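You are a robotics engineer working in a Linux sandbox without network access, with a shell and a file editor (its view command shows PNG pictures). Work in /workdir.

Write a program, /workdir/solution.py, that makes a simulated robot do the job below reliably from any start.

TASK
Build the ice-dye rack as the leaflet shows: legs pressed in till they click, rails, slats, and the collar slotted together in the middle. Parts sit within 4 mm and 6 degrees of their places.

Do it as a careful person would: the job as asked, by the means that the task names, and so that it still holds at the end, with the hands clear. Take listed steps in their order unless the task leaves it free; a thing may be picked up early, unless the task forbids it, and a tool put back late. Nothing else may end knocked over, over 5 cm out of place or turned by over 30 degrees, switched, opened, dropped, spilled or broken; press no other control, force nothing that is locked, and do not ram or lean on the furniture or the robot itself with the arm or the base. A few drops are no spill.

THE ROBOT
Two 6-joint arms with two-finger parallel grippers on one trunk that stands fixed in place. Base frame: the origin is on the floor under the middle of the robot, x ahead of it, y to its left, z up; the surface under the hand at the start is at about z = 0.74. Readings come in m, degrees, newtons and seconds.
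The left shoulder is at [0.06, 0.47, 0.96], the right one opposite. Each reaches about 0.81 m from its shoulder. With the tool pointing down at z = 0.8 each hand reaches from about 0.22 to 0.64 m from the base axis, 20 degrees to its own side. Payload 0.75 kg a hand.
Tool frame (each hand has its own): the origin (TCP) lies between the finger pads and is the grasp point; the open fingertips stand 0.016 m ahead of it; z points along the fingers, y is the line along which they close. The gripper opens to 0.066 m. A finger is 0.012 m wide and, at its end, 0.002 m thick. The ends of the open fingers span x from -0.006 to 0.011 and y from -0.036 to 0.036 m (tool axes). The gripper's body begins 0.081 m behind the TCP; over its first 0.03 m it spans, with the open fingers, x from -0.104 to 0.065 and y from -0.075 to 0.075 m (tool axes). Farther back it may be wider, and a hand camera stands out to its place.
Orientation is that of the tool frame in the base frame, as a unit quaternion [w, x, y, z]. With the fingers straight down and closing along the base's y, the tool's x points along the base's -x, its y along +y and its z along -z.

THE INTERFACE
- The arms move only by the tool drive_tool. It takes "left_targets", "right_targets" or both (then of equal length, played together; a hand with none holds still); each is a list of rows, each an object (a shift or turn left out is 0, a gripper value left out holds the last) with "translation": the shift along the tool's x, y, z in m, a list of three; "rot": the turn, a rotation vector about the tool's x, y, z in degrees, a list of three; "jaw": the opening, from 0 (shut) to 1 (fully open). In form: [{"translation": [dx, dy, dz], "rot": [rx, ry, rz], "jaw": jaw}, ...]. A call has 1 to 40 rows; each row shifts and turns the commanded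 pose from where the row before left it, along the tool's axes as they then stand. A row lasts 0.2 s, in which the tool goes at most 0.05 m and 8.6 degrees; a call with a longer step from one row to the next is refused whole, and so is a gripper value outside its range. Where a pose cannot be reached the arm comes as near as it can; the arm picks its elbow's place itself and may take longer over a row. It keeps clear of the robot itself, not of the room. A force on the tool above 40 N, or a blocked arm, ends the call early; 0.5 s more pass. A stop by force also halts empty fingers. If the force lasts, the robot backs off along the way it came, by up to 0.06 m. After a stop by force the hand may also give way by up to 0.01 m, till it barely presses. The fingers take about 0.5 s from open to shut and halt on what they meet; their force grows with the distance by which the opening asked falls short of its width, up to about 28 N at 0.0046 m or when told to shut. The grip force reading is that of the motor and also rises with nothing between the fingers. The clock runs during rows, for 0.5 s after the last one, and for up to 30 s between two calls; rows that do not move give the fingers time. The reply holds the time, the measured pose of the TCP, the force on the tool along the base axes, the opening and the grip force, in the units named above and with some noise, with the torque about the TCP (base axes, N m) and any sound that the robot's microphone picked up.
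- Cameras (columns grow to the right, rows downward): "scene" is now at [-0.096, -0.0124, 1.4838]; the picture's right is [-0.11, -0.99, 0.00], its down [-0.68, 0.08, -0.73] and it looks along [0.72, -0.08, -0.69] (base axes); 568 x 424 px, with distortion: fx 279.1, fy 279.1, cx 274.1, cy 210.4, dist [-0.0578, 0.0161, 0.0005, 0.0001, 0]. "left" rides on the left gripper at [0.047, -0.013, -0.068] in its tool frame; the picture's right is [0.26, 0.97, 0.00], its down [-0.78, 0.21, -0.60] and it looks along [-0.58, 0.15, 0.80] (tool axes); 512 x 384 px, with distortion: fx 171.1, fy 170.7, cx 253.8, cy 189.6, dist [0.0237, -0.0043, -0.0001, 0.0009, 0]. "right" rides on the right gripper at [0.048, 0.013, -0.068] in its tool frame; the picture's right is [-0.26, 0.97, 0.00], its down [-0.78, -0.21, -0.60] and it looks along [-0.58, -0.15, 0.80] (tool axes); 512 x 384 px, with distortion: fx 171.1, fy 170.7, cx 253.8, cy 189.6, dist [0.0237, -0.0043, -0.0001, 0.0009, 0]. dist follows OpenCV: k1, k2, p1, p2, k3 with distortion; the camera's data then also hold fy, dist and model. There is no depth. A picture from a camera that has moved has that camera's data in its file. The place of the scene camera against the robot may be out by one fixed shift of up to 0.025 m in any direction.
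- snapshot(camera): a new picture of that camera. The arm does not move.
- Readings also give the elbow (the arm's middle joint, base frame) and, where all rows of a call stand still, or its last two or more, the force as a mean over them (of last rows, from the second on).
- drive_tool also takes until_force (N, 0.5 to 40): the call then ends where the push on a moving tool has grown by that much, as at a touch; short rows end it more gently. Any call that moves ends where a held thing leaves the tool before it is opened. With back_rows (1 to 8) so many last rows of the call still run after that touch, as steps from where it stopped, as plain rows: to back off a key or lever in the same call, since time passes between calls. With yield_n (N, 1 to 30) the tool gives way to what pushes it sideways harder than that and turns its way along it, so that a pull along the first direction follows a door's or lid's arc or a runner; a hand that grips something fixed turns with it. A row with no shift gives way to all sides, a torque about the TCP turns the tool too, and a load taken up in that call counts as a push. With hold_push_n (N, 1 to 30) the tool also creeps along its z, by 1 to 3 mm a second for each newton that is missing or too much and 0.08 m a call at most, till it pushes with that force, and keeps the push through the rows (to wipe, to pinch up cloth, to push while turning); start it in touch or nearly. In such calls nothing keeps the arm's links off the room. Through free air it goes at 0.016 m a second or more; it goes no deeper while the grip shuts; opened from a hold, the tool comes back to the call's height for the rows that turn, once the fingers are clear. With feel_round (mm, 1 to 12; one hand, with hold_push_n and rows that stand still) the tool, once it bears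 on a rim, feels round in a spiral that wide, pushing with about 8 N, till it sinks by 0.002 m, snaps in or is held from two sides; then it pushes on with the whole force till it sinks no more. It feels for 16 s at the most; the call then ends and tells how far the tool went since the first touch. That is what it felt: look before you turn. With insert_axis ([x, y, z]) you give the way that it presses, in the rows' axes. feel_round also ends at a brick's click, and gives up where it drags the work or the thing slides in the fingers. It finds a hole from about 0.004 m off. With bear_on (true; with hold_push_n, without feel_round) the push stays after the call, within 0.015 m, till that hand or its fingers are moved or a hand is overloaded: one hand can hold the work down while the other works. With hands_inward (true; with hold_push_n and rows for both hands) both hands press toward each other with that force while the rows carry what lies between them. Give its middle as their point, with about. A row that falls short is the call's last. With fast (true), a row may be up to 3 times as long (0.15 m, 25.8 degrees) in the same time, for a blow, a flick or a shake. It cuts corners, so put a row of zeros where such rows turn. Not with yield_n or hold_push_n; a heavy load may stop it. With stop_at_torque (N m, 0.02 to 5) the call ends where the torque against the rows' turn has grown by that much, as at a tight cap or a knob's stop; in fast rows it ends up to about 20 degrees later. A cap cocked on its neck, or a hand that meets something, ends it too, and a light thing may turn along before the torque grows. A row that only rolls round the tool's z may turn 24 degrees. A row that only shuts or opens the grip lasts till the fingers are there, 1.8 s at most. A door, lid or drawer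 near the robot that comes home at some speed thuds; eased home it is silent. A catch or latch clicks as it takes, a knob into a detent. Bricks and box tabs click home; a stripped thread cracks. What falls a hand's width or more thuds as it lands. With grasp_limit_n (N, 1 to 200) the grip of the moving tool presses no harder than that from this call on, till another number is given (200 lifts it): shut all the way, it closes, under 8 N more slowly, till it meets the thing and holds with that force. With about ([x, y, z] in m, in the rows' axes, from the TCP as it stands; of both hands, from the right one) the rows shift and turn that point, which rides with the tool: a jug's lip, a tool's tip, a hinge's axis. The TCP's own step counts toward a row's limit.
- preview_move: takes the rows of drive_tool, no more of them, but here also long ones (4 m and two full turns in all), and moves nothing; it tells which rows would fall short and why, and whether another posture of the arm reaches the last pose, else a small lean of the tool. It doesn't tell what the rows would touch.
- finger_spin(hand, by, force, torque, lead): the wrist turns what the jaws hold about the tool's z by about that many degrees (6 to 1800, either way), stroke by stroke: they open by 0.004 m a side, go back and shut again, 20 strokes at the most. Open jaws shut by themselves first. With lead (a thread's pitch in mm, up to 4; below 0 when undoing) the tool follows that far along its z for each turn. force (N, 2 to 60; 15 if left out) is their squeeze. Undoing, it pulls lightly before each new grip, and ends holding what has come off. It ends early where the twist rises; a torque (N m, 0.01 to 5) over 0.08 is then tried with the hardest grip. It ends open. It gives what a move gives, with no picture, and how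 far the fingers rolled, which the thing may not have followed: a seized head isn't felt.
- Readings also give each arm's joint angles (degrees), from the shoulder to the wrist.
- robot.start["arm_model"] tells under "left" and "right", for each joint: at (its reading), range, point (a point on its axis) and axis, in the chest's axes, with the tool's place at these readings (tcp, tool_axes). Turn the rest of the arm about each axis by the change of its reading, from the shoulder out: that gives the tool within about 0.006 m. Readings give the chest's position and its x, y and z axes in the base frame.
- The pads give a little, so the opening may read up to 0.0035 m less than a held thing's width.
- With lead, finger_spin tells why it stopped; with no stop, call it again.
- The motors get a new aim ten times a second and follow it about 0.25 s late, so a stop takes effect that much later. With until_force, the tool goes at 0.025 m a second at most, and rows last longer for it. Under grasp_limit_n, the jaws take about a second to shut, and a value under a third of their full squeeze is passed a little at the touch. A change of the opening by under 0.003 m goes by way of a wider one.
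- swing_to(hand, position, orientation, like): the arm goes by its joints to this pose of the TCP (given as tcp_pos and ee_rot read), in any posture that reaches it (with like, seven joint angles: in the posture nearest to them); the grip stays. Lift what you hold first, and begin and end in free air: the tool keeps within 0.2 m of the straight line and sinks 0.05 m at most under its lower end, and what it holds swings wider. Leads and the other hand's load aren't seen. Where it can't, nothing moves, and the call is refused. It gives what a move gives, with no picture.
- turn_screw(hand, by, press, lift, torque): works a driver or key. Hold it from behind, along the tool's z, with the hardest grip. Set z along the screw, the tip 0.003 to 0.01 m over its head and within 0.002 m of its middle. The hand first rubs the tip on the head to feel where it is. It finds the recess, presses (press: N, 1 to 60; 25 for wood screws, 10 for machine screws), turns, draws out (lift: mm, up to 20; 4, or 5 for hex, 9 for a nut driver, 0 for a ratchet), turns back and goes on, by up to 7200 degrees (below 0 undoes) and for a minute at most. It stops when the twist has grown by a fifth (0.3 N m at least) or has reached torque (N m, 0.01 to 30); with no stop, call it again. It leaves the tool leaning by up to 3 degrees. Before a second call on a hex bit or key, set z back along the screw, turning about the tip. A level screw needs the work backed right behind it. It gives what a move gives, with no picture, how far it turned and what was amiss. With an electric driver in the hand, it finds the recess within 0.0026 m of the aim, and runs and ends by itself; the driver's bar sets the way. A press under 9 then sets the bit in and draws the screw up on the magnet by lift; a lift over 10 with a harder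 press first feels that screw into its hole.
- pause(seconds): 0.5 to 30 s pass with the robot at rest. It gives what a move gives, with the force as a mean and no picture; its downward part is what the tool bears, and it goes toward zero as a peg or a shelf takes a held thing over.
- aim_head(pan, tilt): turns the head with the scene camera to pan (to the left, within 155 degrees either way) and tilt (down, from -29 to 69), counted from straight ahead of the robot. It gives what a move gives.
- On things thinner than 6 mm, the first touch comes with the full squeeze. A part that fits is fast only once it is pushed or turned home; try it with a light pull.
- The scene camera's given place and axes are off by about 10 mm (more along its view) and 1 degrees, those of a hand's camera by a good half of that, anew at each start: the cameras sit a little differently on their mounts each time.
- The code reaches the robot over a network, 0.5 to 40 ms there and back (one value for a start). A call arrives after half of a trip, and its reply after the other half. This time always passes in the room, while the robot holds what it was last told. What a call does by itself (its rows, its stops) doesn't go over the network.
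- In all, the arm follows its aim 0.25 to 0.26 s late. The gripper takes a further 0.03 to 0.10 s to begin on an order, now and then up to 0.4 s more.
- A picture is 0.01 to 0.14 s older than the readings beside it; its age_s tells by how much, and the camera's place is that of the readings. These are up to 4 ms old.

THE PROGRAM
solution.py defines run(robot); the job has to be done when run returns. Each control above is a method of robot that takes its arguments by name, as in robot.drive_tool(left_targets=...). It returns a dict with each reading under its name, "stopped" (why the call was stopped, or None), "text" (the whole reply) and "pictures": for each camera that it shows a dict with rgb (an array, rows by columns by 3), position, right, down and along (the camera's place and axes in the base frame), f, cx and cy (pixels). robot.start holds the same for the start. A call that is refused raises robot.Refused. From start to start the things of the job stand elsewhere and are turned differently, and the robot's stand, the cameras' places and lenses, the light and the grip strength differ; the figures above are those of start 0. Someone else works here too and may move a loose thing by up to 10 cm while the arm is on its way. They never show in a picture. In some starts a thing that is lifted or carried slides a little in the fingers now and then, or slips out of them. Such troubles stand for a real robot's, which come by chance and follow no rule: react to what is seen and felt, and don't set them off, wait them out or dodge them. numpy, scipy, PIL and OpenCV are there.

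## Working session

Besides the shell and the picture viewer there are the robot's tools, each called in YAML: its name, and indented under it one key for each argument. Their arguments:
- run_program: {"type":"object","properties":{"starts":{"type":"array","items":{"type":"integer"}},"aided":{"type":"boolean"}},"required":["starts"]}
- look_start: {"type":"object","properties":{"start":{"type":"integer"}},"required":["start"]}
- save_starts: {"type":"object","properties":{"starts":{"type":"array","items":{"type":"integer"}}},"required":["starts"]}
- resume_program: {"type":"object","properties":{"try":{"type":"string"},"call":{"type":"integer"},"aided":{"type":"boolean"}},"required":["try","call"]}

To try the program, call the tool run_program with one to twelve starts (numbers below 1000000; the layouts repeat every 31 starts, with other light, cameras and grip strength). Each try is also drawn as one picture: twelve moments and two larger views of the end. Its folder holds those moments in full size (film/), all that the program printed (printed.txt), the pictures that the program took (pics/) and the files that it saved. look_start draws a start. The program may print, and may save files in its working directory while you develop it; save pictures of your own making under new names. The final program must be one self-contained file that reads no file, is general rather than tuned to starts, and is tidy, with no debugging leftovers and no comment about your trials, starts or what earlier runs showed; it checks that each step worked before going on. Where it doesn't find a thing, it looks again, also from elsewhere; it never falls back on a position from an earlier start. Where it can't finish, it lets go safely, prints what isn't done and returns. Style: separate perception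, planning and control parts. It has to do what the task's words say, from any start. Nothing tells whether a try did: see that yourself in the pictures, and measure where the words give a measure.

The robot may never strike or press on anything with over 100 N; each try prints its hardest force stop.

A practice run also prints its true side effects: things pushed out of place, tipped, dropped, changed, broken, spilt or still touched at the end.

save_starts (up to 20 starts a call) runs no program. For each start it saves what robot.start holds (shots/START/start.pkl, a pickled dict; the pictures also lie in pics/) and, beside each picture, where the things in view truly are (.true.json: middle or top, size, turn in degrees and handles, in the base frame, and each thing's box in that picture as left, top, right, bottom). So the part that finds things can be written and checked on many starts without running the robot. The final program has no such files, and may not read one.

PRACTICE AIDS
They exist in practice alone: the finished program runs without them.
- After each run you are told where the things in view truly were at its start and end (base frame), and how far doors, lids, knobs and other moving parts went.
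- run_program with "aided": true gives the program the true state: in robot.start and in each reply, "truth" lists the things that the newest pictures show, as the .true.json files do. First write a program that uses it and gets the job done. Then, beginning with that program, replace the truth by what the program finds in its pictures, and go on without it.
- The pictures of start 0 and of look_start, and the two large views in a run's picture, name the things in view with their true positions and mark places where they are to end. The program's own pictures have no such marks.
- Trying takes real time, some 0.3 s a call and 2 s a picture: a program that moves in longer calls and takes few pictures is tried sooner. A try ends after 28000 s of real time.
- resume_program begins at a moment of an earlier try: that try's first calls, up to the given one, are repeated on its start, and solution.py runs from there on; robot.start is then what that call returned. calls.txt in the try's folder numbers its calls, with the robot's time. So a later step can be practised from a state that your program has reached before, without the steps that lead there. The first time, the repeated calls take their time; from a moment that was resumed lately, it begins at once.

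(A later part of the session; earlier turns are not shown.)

View /workdir/tmp/a.png

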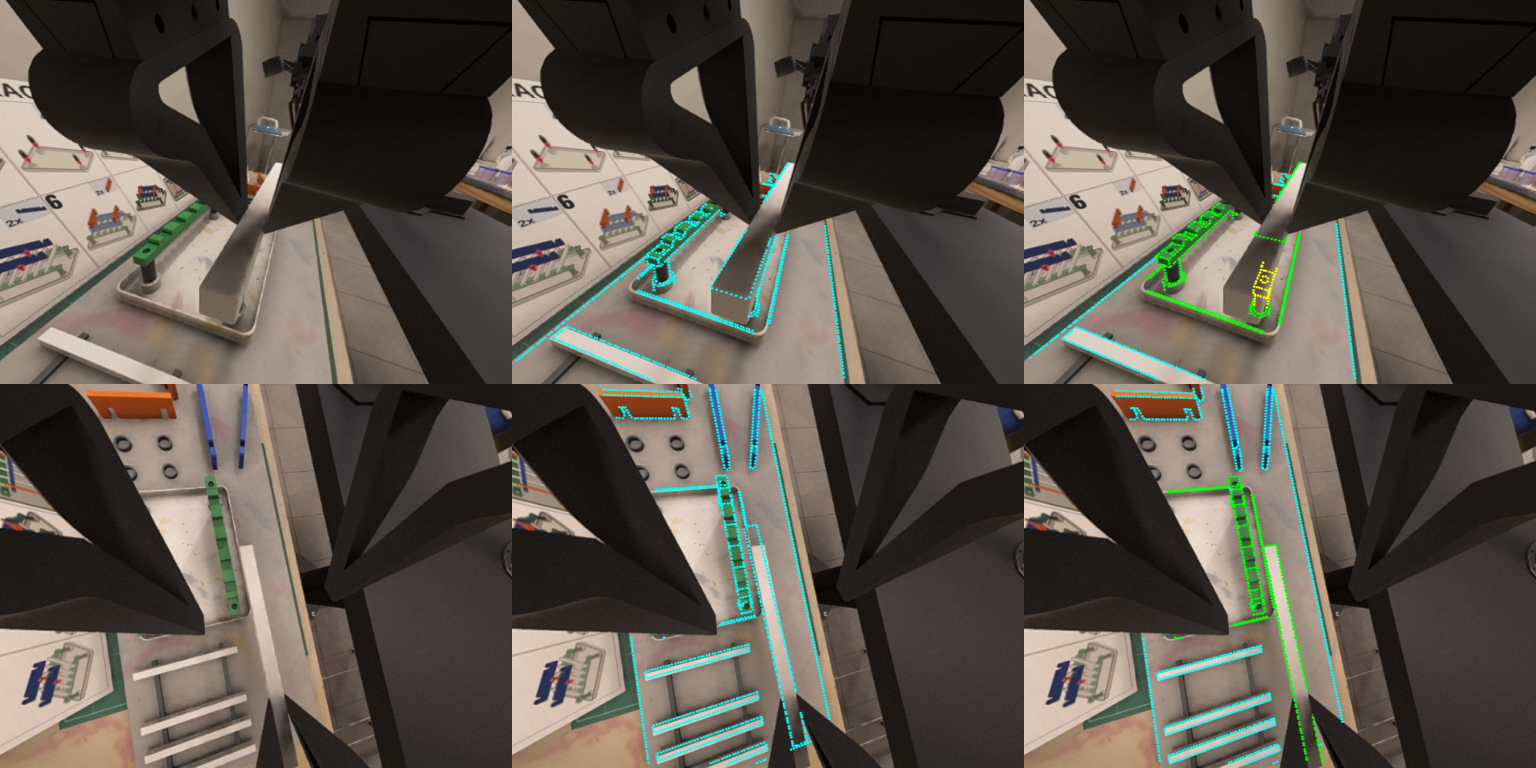

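```bash
cd /workdir; wc -l src/*.py; cat mk.sh; ls tmp | head -100; ls runs | tail
```

```text
   129 src/a_geom.py
   290 src/b_shapes.py
   111 src/c_kin.py
   231 src/d_view.py
   190 src/e_belief.py
   418 src/f_sight.py
   464 src/g_plan.py
   109 src/h_control.py
   228 src/i_skills.py
   241 src/j_job.py
    50 src/xlib.py
    31 src/xlib2.py
   102 src/z_debug.py
  2594 total
#!/bin/bash
# usage: mk.sh [extra files...]  -> solution.py
cat src/[a-w]_*.py "$@" > solution.py && python3 -c "import ast;ast.parse(open('solution.py').read())"
a.png
a1.png
a2.png
b.png
ba.py
ba13.pkl
ba2.py
ba_005_start13.pkl
ba_006_start3.pkl
ba_006_start4.pkl
ba_006_start9.pkl
c.png
crop.py
d.png
e1.py
e2.py
e3.py
e4.py
e5.py
em.py
em2.py
fing.pkl
fing.py
j.py
j2.py
k1.py
k2.py
lk.py
mock.py
mockrun
mont.py
mont0.png
mont1.png
mont2.png
o1
o2
off.py
p1.py
r1.pkl
r2.pkl
s0.png
s1.png
sheet.py
src_ctx4
stretch.txt
t1.py
t10.py
t11.py
t12.py
t13.py
t14.py
t15.py
t16.py
t17.py
t18.py
t19.py
t2.py
t20.py
t3.py
t4.py
t5.py
t6.py
t7.py
t8.py
t9.py
table.py
table.txt
013_start3
013_start9
014_start10
014_start12
014_start14
014_start9
015_start10
015_start12
015_start14
015_start9
```

```bash
cd /workdir; cat src/a_geom.py src/b_shapes.py src/c_kin.py
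```

```text
"""Builds the ice-dye rack: legs into the pan, rails, slats, and the slotted collar.

Sections: geometry and part models, arm kinematics, perception, planning, control, the job.
Lengths are in metres, angles in radians, poses are 4x4 matrices.
"""
import collections
import contextlib
import copy
import functools
import itertools
import math
import re

import cv2
import numpy as np
from scipy.spatial import ConvexHull
from scipy.spatial.transform import Rotation

cv2.setNumThreads(1)

# ======================================================================================
# Geometry
# ======================================================================================
MM = 0.001
DEG = math.pi / 180
EX, EY, EZ = np.eye(3)


def unit(v):
    v = np.asarray(v, float)
    return v / (np.linalg.norm(v, axis=-1, keepdims=True) + 1e-12)


def norm(v):
    return float(np.linalg.norm(v))


def cross(a, b):
    a, b = np.asarray(a), np.asarray(b)
    return np.stack([a[..., 1] * b[..., 2] - a[..., 2] * b[..., 1],
                     a[..., 2] * b[..., 0] - a[..., 0] * b[..., 2],
                     a[..., 0] * b[..., 1] - a[..., 1] * b[..., 0]], -1)


def skew(v):
    return np.array([[0, -v[2], v[1]], [v[2], 0, -v[0]], [-v[1], v[0], 0.0]])


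def rot(vector):
    """Rotation matrix of a rotation vector."""
    return cv2.Rodrigues(np.array(vector, float))[0]


def rotvec(R):
    return Rotation.from_matrix(R).as_rotvec()


def turn_between(a, b):
    """The smallest rotation that takes direction a to direction b."""
    axis = cross(a, b)
    return rot(unit(axis) * math.atan2(norm(axis), float(np.dot(a, b))))


def angle_between(a, b):
    return math.atan2(norm(cross(a, b)), float(np.dot(a, b)))


def wrap(angle):
    return (angle + math.pi) % (2 * math.pi) - math.pi


def pose(p=(0, 0, 0), R=None):
    T = np.eye(4)
    T[:3, 3] = p
    if R is not None:
        T[:3, :3] = R
    return T


def flat_pose(x, y, z, yaw):
    return pose((x, y, z), rot(EZ * yaw))


def inv(T):
    return pose(-T[:3, :3].T @ T[:3, 3], T[:3, :3].T)


def apply(T, points):
    return np.asarray(points) @ T[:3, :3].T + T[:3, 3]


def shifted(T, d):
    return pose(T[:3, 3] + d, T[:3, :3])


def nudged(T, d):
    """T shifted by d[:3] and turned about its own origin by d[3:], both in the parent's axes."""
    return pose(T[:3, 3] + d[:3], rot(d[3:]) @ T[:3, :3])


def difference(A, B):
    """The nudge that takes pose B to pose A."""
    return np.r_[A[:3, 3] - B[:3, 3], rotvec(A[:3, :3] @ B[:3, :3].T)]


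def blend(A, B, share):
    return nudged(A, difference(B, A) * share)


def lever(offset):
    """Turns a nudge about one point into the same motion about a point that lies offset from it."""
    M = np.eye(6)
    M[:3, 3:] = -skew(offset)
    return M


def both(R):
    """Rotates the shift and the turn of a nudge."""
    return np.kron(np.eye(2), R)


def spread(shift, turn, R=None):
    """A nudge's covariance from standard deviations in mm and degrees along the axes R."""
    C = np.diag(np.r_[np.ones(3) * shift * MM, np.ones(3) * turn * DEG] ** 2)
    return C if R is None else both(R) @ C @ both(R).T


def yaw_of(T):
    return math.atan2(T[1, 0], T[0, 0])


# ======================================================================================
# Part models: sharp edges to find in pictures, convex solids for hiding and for collisions
# ======================================================================================
class Shape:
    """A part in its own frame: origin in the middle of its box, x along it, z up as built."""
    SPACING = 1.5 * MM

    def __init__(self, colour, size, grain=4.0):
        self.colour, self.grain = colour, grain * MM
        self.half = np.array(size) * MM / 2
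        self.samples, self.tubes, self.hulls = [], [], []

    def line(self, a, b, n1, n2, w1, w2, convex=True, weight=1.0):
        """An edge between faces with normals n1, n2, which extend from it by the vectors w1, w2."""
        a, b = np.array(a) * MM, np.array(b) * MM
        count = max(1, round(norm(b - a) / self.SPACING))
        for share in (np.arange(count) + 0.5) / count:
            self.samples.append(np.r_[a + (b - a) * share, (b - a) / count, n1, n2,
                                      np.array(w1) * MM, np.array(w2) * MM, convex, weight])

    def circle(self, centre, radius, face1, face2, convex=True, weight=1.0):
        """A round edge about z; each face is (radial and axial normal, radial and axial extent)."""
        count = max(16, round(2 * math.pi * radius * MM / self.SPACING * 1.5))
        for angle in np.arange(count) * 2 * math.pi / count:
            out = np.array([math.cos(angle), math.sin(angle), 0])
            n1, w1, n2, w2 = [out * r + EZ * z for r, z in np.reshape(face1 + face2, (4, 2))]
            self.samples.append(np.r_[(np.array(centre) + out * radius) * MM,
                                      cross(EZ, out) * 2 * math.pi * radius * MM / count,
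                                      unit(n1), unit(n2), w1 * MM, w2 * MM, convex, weight])

    def prism(self, profile, width):
        """The edges of a counter-clockwise (x, z) profile drawn out along y."""
        points = np.array([(x, 0, z) for x, z in profile], float)
        sides = np.roll(points, -1, 0) - points
        normals = unit(cross(EY, sides))
        for i, (a, side, n) in enumerate(zip(points, sides, normals)):
            for y in (EY, -EY):
                self.line(a + y * width / 2, a + side + y * width / 2, y, n, -n * 9, -y * width)
            self.line(a - EY * width / 2, a + EY * width / 2, normals[i - 1], n, -sides[i - 1], side,
                      convex=side @ normals[i - 1] < 0)

    def solid(self, vertices):
        self.hulls.append(np.array(list(vertices), float) * MM)

    def slab(self, profile, width):
        self.solid((x, y, z) for x, z in profile for y in (-width / 2, width / 2))

    def box(self, low, high):
        self.solid(itertools.product(*zip(low, high)))

    def tube(self, x, y, z0, r0, z1, r1):
        self.tubes.append(np.array([x, y, z0, r0, z1, r1]) * MM)
        self.solid((x + r * math.cos(a), y + r * math.sin(a), z)
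                   for z, r in ((z0, r0), (z1, r1)) for a in np.arange(10) * math.pi / 5)

    def finish(self):
        table = np.array(self.samples).reshape(-1, 20)
        self.point, self.along, self.n1, self.n2, self.w1, self.w2 = np.split(table[:, :18], 6, axis=1)
        self.convex, self.weight = table[:, 18] > 0, table[:, 19]
        planes, wire = [], []
        for vertices in self.hulls:
            hull = ConvexHull(vertices)
            planes.append(np.unique(hull.equations.round(5), axis=0))
            for i, j in itertools.combinations(hull.vertices, 2):
                a, b = vertices[i], vertices[j]
                on_both = (np.abs(planes[-1] @ np.c_[[a, b], [1, 1]].T) < 2e-5).all(1)
                if on_both.sum() >= 2:
                    wire.append(np.linspace(a, b, 2 + int(norm(b - a) / self.grain)))
        most = max(len(p) for p in planes)
        self.planes = np.array([np.vstack([p] + [p[:1]] * (most - len(p))) for p in planes])
        wire = np.vstack(wire)
        self.wire = wire[np.unique(np.round(wire / (0.4 * self.grain)), axis=0, return_index=True)[1]]
        self.low, self.high = wire.min(0), wire.max(0)
        self.corners = np.array(list(itertools.product(*zip(self.low, self.high))))
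        self.radius = float(np.linalg.norm(wire, axis=1).max())
        return self

    def clearance(self, points):
        """Roughly the distance of points (own frame) from the part; negative inside."""
        return (self.planes[..., :3] @ points.T + self.planes[..., 3:]).max(1).min(0)

    def hides(self, eye, points, grow=-0.4 * MM):
        """Which points (own frame) the part covers when seen from eye."""
        start = (self.planes[..., :3] @ eye + self.planes[..., 3] - grow)[..., None]
        rate = self.planes[..., :3] @ (points - eye).T
        t = -start / np.where(np.abs(rate) < 1e-9, 1e-9, rate)
        enter = np.maximum(np.where(rate < 0, t, 0).max(1), 0)
        return (enter < np.where(rate >= 0, t, 1).min(1).clip(None, 1)).any(0)

    def outline(self, eye):
        """Edge samples that face the eye: point, step along, step inward, is-silhouette, weight, face extents.

        The pale parts show by their shading alone: there inward means toward the brighter, upturned face.
        """
        sight = eye - self.point
        front1, front2 = (sight * self.n1).sum(1) > 0, (sight * self.n2).sum(1) > 0
        keep = np.where(self.convex, front1 | front2, front1 & front2)
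        near = np.where(front1[:, None], self.w1, self.w2)
        far = np.where(front1[:, None], self.w2, self.w1)
        inward = np.where((front1 != front2)[:, None], -(self.n1 + self.n2), near)
        rim, shaded = front1 != front2, self.colour in ('white', 'plain')
        if shaded:
            inward, rim = inward * np.where(np.where(front1, self.n1[:, 2], self.n2[:, 2]) > 0.5, 1, -1)[:, None], keep
        rows = [np.c_[self.point, self.along, unit(inward), rim, self.weight, near, far][keep]]
        for x, y, z0, r0, z1, r1 in self.tubes:
            offset = eye[:2] - (x, y)
            slope = (r1 - r0) / (z1 - z0)
            cosine = (r0 + slope * (eye[2] - z0)) / max(norm(offset), 1e-6)
            if abs(cosine) > 0.9:
                continue
            count = max(2, round((z1 - z0) / self.SPACING))
            share = ((np.arange(count) + 0.5) / count)[:, None]
            for side in (-1, 1):
                angle = math.atan2(offset[1], offset[0]) + side * math.acos(cosine)
                out = np.array([math.cos(angle), math.sin(angle), 0])
                a, b = np.array([x, y, z0]) + out * r0, np.array([x, y, z1]) + out * r1
                rest = np.r_[(b - a) / count, out if shaded else -out, 1, 1, -out * 2 * r0, -out * 2 * r0]
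                rows.append(np.c_[a + (b - a) * share, np.tile(rest, (count, 1))])
        return np.vstack(rows)


def distance(a, A, b, B, beyond=0.02):
    """Roughly the gap between shapes a and b at poses A and B, up to beyond; negative if they overlap."""
    gap = beyond
    if norm(A[:3, 3] - B[:3, 3]) < a.radius + b.radius + beyond:
        for one, other, T in ((a, b, inv(B) @ A), (b, a, inv(A) @ B)):
            points = apply(T, one.wire)
            points = points[((points > other.low - beyond) & (points < other.high + beyond)).all(1)]
            if len(points):
                gap = min(gap, float(other.clearance(points).min()))
    return gap


def tooth(x0, x1, z0, z1, chamfer=2.1):
    """A chamfered tooth's profile from its right foot to its left foot."""
    return [(x1, z0), (x1, z1 - chamfer), (x1 - chamfer, z1), (x0 + chamfer, z1), (x0, z1 - chamfer), (x0, z0)]


def make_rail():
    shape = Shape('green', (236, 18, 22))
    floor, pitch, notch = 3.0, 36.0, 6.4
    spans = [(2 * pitch + notch, 2 * pitch + notch + 13.8)] + [(k * pitch + notch, (k + 1) * pitch - notch) for k in (1, 0)]
    spans += [(-b, -a) for a, b in reversed(spans)]
    teeth = [tooth(a, b, floor, 11) for a, b in spans]
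    shape.prism([(-118, -11), (118, -11), (118, floor)] + sum(teeth, []) + [(-118, floor)], 18)
    shape.box((-118, -9, -11), (118, 9, floor))
    for profile in teeth:
        shape.slab([(x, z - 2 * (z == floor)) for x, z in profile], 18)
    for x in (-105, 105):
        shape.circle((x, 0, floor), 4.7, (0, 1, 4, 0), (-1, 0, 0, -14))
        shape.circle((x, 0, -11), 4.7, (0, -1, 4, 0), (-1, 0, 0, 14))
    return shape.finish()


def make_wall(colour, length, slot_at, up):
    """A collar wall whose two slots open upward (up = 1) or downward (up = -1)."""
    shape = Shape(colour, (length, 10, 40))
    end, floor, slot = length / 2, -0.3, 5.65
    spans = [(slot_at + slot, end), (slot - slot_at, slot_at - slot), (-end, -slot_at - slot)]
    teeth = [tooth(a, b, floor, 20) for a, b in spans]
    shape.prism([(x * up, z * up) for x, z in [(-end, -20), (end, -20)] + sum(teeth, [])[1:-1]], 10)
    shape.slab([(x, z * up) for x in (-end, end) for z in (-20, floor)], 10)
    for profile in teeth:
        shape.slab([(x, (z - 2 * (z == floor)) * up) for x, z in profile], 10)
    return shape.finish()


def make_slat():
    shape = Shape('white', (180, 12, 12))
    for out, reach, run, span in rectangle_sides(89.8, 5.8):
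        middle = out * reach + EZ * 6
        shape.line(middle - run * span, middle + run * span, EZ, out, -out * 12, -EZ * 12)
    shape.box((-90, -6, -6), (90, 6, 6))
    return shape.finish()


def make_leg():
    shape = Shape('dark', (18, 18, 65))
    low, shoulder, top = -32.5, 20.2, 32.5
    radius, foot, bevel, peg, tip, taper = 9.0, 7.0, 2.1, 3.9, 3.0, 1.8
    shape.tube(0, 0, low, foot, low + bevel, radius)
    shape.tube(0, 0, low + bevel, radius, shoulder, radius)
    shape.tube(0, 0, shoulder, peg, top - taper, peg)
    shape.tube(0, 0, top - taper, peg, top, tip)
    foot_cone, tip_cone = (bevel, foot - radius), (taper, peg - tip)
    shape.circle((0, 0, low), foot, (0, -1, -foot, 0), foot_cone + (radius - foot, bevel))
    shape.circle((0, 0, low + bevel), radius, (1, 0, 0, 40), foot_cone + (foot - radius, -bevel))
    shape.circle((0, 0, shoulder), radius, (0, 1, peg - radius, 0), (1, 0, 0, -40))
    shape.circle((0, 0, top - taper), peg, (1, 0, 0, -10), tip_cone + (tip - peg, taper))
    shape.circle((0, 0, top), tip, (0, 1, -2 * tip, 0), tip_cone + (peg - tip, -taper))
    return shape.finish()


def make_pan():
    shape = Shape('plain', (270, 200, 24), grain=5.0)
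    top, floor, rim, wall, corner, outer, inner = 10.4, -9.0, 12.0, 2.4, 16.0, 13.4, 9.3
    for x, y in itertools.product((-105, 105), (-68, 68)):
        shape.tube(x, y, floor, outer, top, outer)
        shape.circle((x, y, top), outer, (0, 1, inner - outer, 0), (1, 0, 0, floor - top))
        shape.circle((x, y, top), inner, (0, 1, outer - inner, 0), (-1, 0, 0, floor - top))
    for out, reach, run, span in rectangle_sides(134.7, 99.8):
        a, b = out * reach - run * (span - corner), out * reach + run * (span - corner)
        drop = EZ * (-12 - rim)
        shape.line(a + EZ * rim, b + EZ * rim, EZ, out, -out * wall, drop, weight=0.3)
        shape.line(a + EZ * rim - out * wall, b + EZ * rim - out * wall, EZ, -out, out * wall, drop, weight=0.3)
        shape.box(a - run * corner * 0.7 - EZ * 12, b + run * corner * 0.7 - out * wall + EZ * rim)
    shape.box((-131, -96, -12), (131, 96, floor))
    return shape.finish()


def rectangle_sides(hx, hy):
    return (EX, hx, EY, hy), (-EX, hx, EY, hy), (EY, hy, EX, hx), (-EY, hy, EX, hx)


def make_board():
    """The work board; z = 0 is its top."""
    shape = Shape('grey', (340, 820, 18), grain=8.0)
    for out, reach, run, span in rectangle_sides(170, 410):
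        a, b = out * reach - run * span, out * reach + run * span
        shape.line(a, b, EZ, out, -out * 50, -EZ * 9, weight=0.2)
        shape.line(a - EZ * 9, b - EZ * 9, -EZ, out, -out * 50, EZ * 9, weight=0.2)
    shape.box((-170, -410, -9), (170, 410, 0))
    return shape.finish()


def make_fittings():
    """The leg rings and the slat rests, in the board's frame."""
    shape = Shape('grey', (340, 820, 12), grain=8.0)
    for x, y in itertools.product((30, 105), (-185, -245)):
        shape.box((x - 12, y - 12, 0), (x + 12, y + 12, 6))
    for x in (2, 117):
        shape.box((x - 3, 165, 0), (x + 3, 385, 6))
    return shape.finish()


def make_leaflet():
    """The leaflet and its stand, in the board's frame."""
    shape = Shape('white', (140, 426, 280), grain=12.0)
    shape.slab([(192, -9), (330, -9), (330, 270), (317, 270)], 426)
    return shape.finish()


FINGER = np.array([[(-0.4, 0, 16), (9.8, 0, 16), (9.5, 2.1, 16), (0, 2.1, 16)],
                   [(-17.2, 4.6, -30), (18.1, 4.9, -30), (18.6, 22.1, -30), (-17, 22.1, -30)]])


@functools.lru_cache(maxsize=None)
def make_fingers(gap):
    """The two fingers in the tool's frame at an opening in mm, as the hand's own camera sees them."""
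    shape = Shape('dark', (40, 60, 100))
    for side in (1, -1):
        def placed(points):
            return (np.array(points, float) + EY * gap / 2) * (1, side, 1)

        tip, root = placed(FINGER)
        normals = [unit(cross(root[i] - tip[i], root[(i + 1) % 4] - tip[i])) for i in range(4)]
        normals = [n * np.sign(n @ (root[i] - root.mean(0))) for i, n in enumerate(normals)]
        for i in range(4):
            shape.line(tip[i], root[i], normals[i - 1], normals[i], EZ * 0, EZ * 0, weight=1.0 * (i < 3))
            shape.line(tip[i], tip[(i + 1) % 4], EZ, normals[i], EZ * 0, EZ * 0)
        shape.solid(np.vstack([tip, root]))
        shape.solid(np.vstack([root, placed([(x, y, z) for x, z in ((-23, -51), (-23, -75), (13, -62)) for y in (6, 40)])]))
        shape.solid(placed([(23 + 8 * math.cos(a), y, 8 * math.sin(a) - 51.5)
                            for a in np.arange(10) * math.pi / 5 for y in (7.8, 23.6)]))
    return shape.finish()


@functools.lru_cache(maxsize=None)
def make_gripper(gap):
    """The whole hand in the tool's frame at an opening in mm, for keeping it clear of things."""
    shape = Shape('dark', (170, 150, 250), grain=6.0)
    for side in (1, -1):
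        knuckle = [(x, y, z) for x in (-25, 27) for y in (5, 31) for z in (-40, -82)]
        shape.solid((np.vstack([FINGER.reshape(-1, 3), (-6, 0, 16), (-6, 2, 16)]) + EY * gap / 2) * (1, side, 1))
        shape.solid((np.vstack([FINGER[1], knuckle]) + EY * gap / 2) * (1, side, 1))
    shape.box((-36, -75, -135), (36, 75, -81))
    shape.slab([(-30, -81), (-65, -81), (-106, -105), (-106, -150), (-30, -150)], 84)
    shape.box((30, -28, -110), (66, 28, -62))
    shape.box((-38, -42, -240), (38, 42, -135))
    return shape.finish()


SHAPES = {'board': make_board(), 'pan': make_pan(), 'leg': make_leg(), 'rail': make_rail(), 'slat': make_slat(),
          'long wall': make_wall('blue', 180, 66, 1), 'short wall': make_wall('orange', 136, 46, -1)}
FITTINGS, LEAFLET = make_fittings(), make_leaflet()
COUNTS = {'board': 1, 'pan': 1, 'rail': 2, 'long wall': 2, 'short wall': 2, 'slat': 5, 'leg': 4}
SPARES = {'leg': 2, 'slat': 2, 'long wall': 1, 'short wall': 1}
TABLE, BOARD_TOP, PAN_FLOOR = 0.740, 0.749, -0.009


# ======================================================================================
# Arm kinematics
# ======================================================================================
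HANDS = ('left', 'right')
OTHER = {'left': 'right', 'right': 'left'}
TOOL_DOWN = np.diag([-1.0, 1.0, -1.0])


class Arm:
    """One arm: waist, shoulder, elbow, forearm roll, wrist pitch, wrist roll.

    The true tool pose differs from the one read by an error vector: joint offsets, sag of the three
    pitch joints per N m, link lengths, a nudge of the base, a local remainder, and the camera's mount.
    """
    UPPER_LEAN = 11.23 * DEG
    PITCHES = [1, 2, 4]
    OFFSETS, SAG, LINKS, BASE, SLACK, MOUNT = (slice(a, b) for a, b in ((0, 6), (6, 9), (9, 12), (12, 18), (18, 24), (24, 30)))
    DOUBT = np.r_[np.full(6, 2.0 * DEG), np.array([0.1, 0.3, 0.4]) * DEG, np.full(3, 1.5 * MM),
                  np.full(3, 4.5 * MM), np.full(3, 0.3 * DEG), np.full(3, 0.45 * MM), np.full(3, 0.12 * DEG),
                  np.array([4.5, 4.5, 6.0]) * MM, np.full(3, 0.4 * DEG)]

    def __init__(self, start, hand):
        model = start['arm_model'][hand]
        points = np.array(model['point'])
        self.shoulder = np.array(start['chest position']) + points[1] @ np.array(start['chest axes'])
        self.links = np.linalg.norm(np.diff([points[1], points[3], points[5], model['tcp']], axis=0), axis=1)
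        self.limits = np.array(model['range'])[[0, 1, 3, 4, 5, 6]] * DEG
        self.mount = inv(read_pose(start, hand)) @ camera_pose(start['pictures'][hand])

    def chain(self, q, longer=0.0):
        """The tool pose, and each joint's axis and a point on it."""
        upper, fore, hand = self.links + longer
        R1 = rot(EZ * q[0])
        side = R1[:, 1]
        elbow = self.shoulder + upper * (rot(side * (q[1] + self.UPPER_LEAN)) @ EZ)
        R3 = rot(side * (q[1] + q[2])) @ R1
        wrist = elbow + fore * R3[:, 2]
        R4 = R3 @ rot(EZ * q[3])
        R5 = R4 @ rot(EY * q[4])
        tool = pose(wrist + hand * R5[:, 2], R5 @ rot(EZ * q[5]))
        axes = np.array([EZ, side, side, R3[:, 2], R4[:, 1], R5[:, 2]])
        return tool, axes, np.array([self.shoulder, self.shoulder, elbow, wrist, wrist, wrist])

    def forward(self, q):
        return self.chain(q)[0]

    def inverse(self, T, longer=0.0, straightest=1.0):
        """Joint angles with the elbow up and the wrist bent one way, for a pose or a stack of poses."""
        upper, fore, hand = self.links + longer
        w = T[..., :3, 3] - hand * T[..., :3, 2] - self.shoulder
        waist = np.arctan2(w[..., 1], w[..., 0])
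        bend = np.arccos((((w * w).sum(-1) - upper ** 2 - fore ** 2) / (2 * upper * fore)).clip(-1, straightest))
        lean = (np.arctan2(np.hypot(w[..., 0], w[..., 1]), w[..., 2])
                - np.arctan2(fore * np.sin(bend), upper + fore * np.cos(bend)))
        c, s, cp, sp = np.cos(waist), np.sin(waist), np.cos(lean + bend), np.sin(lean + bend)
        rows = np.stack([np.stack(row, -1) for row in ((c * cp, s * cp, -sp), (-s, c, 0 * c), (c * sp, s * sp, cp))], -2)
        M = rows @ T[..., :3, :3]
        return np.stack([waist, lean - self.UPPER_LEAN, bend + self.UPPER_LEAN, np.arctan2(M[..., 1, 2], M[..., 0, 2]),
                         np.arccos(M[..., 2, 2].clip(-1, 1)), np.arctan2(M[..., 2, 1], -M[..., 2, 0])], -1)

    def raised(self, q, angle):
        """The arm swung up at the shoulder; once the upper arm stands upright, at the elbow."""
        share = np.clip(q[1] + self.UPPER_LEAN - 4 * DEG, 0, angle)
        return q - np.array([0, share, angle - share, 0, 0, 0])

    def load(self, q):
        """Roughly the torques that the arm's weight puts on the three pitch joints."""
        tool, axes, points = self.chain(q)
        masses = ((0.8, (points[1] + points[2]) / 2, 1), (0.7, (points[2] + points[3]) / 2, 2),
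                  (0.9, points[3] + 0.09 * tool[:3, 2], 4))
        return np.array([sum(-9.8 * mass * cross(axes[j], centre - points[j])[2] for mass, centre, last in masses if last >= j)
                         for j in self.PITCHES])

    def true_pose(self, q, error):
        """Where the tool is when the joints read q, and how that depends on the error vector."""
        load = self.load(q)
        angles = q + error[self.OFFSETS]
        angles[self.PITCHES] += error[self.SAG] * load
        tool, axes, points = self.chain(angles, error[self.LINKS])
        J = np.zeros((6, len(error)))
        J[:, self.OFFSETS] = np.vstack([cross(axes, tool[:3, 3] - points).T, axes.T])
        J[:, self.SAG] = J[:, self.PITCHES] * load
        J[:3, self.LINKS] = np.array([unit(points[2] - points[1]), axes[3], axes[5]]).T
        J[:, self.BASE] = lever(tool[:3, 3] - self.shoulder)
        J[:, self.SLACK] = np.eye(6)
        return nudged(self._base(error) @ tool, error[self.SLACK]), J

    def reading_for(self, T, error):
        """The joint readings at which the tool is truly at T."""
        q = self.rough_reading(nudged(T, -error[self.SLACK]), error)
        q[self.PITCHES] -= error[self.SAG] * self.load(q)
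        return q

    def rough_reading(self, T, error):
        """As reading_for, for a stack of poses, leaving out the smallest terms. The elbow stays a little bent."""
        straightest = math.cos(10 * DEG + error[self.OFFSETS][2])
        return self.inverse(inv(self._base(error)) @ T, error[self.LINKS], straightest) - error[self.OFFSETS]

    def _base(self, error):
        return nudged(pose(self.shoulder), error[self.BASE]) @ pose(-self.shoulder)


def read_pose(reading, hand):
    w, x, y, z = reading[hand + '_ee_rot']
    return pose(reading[hand + '_tcp_pos'], Rotation.from_quat([x, y, z, w]).as_matrix())


def camera_pose(data):
    return pose(data['position'], Rotation.from_matrix(np.array([data['right'], data['down'], data['along']]).T).as_matrix())
```

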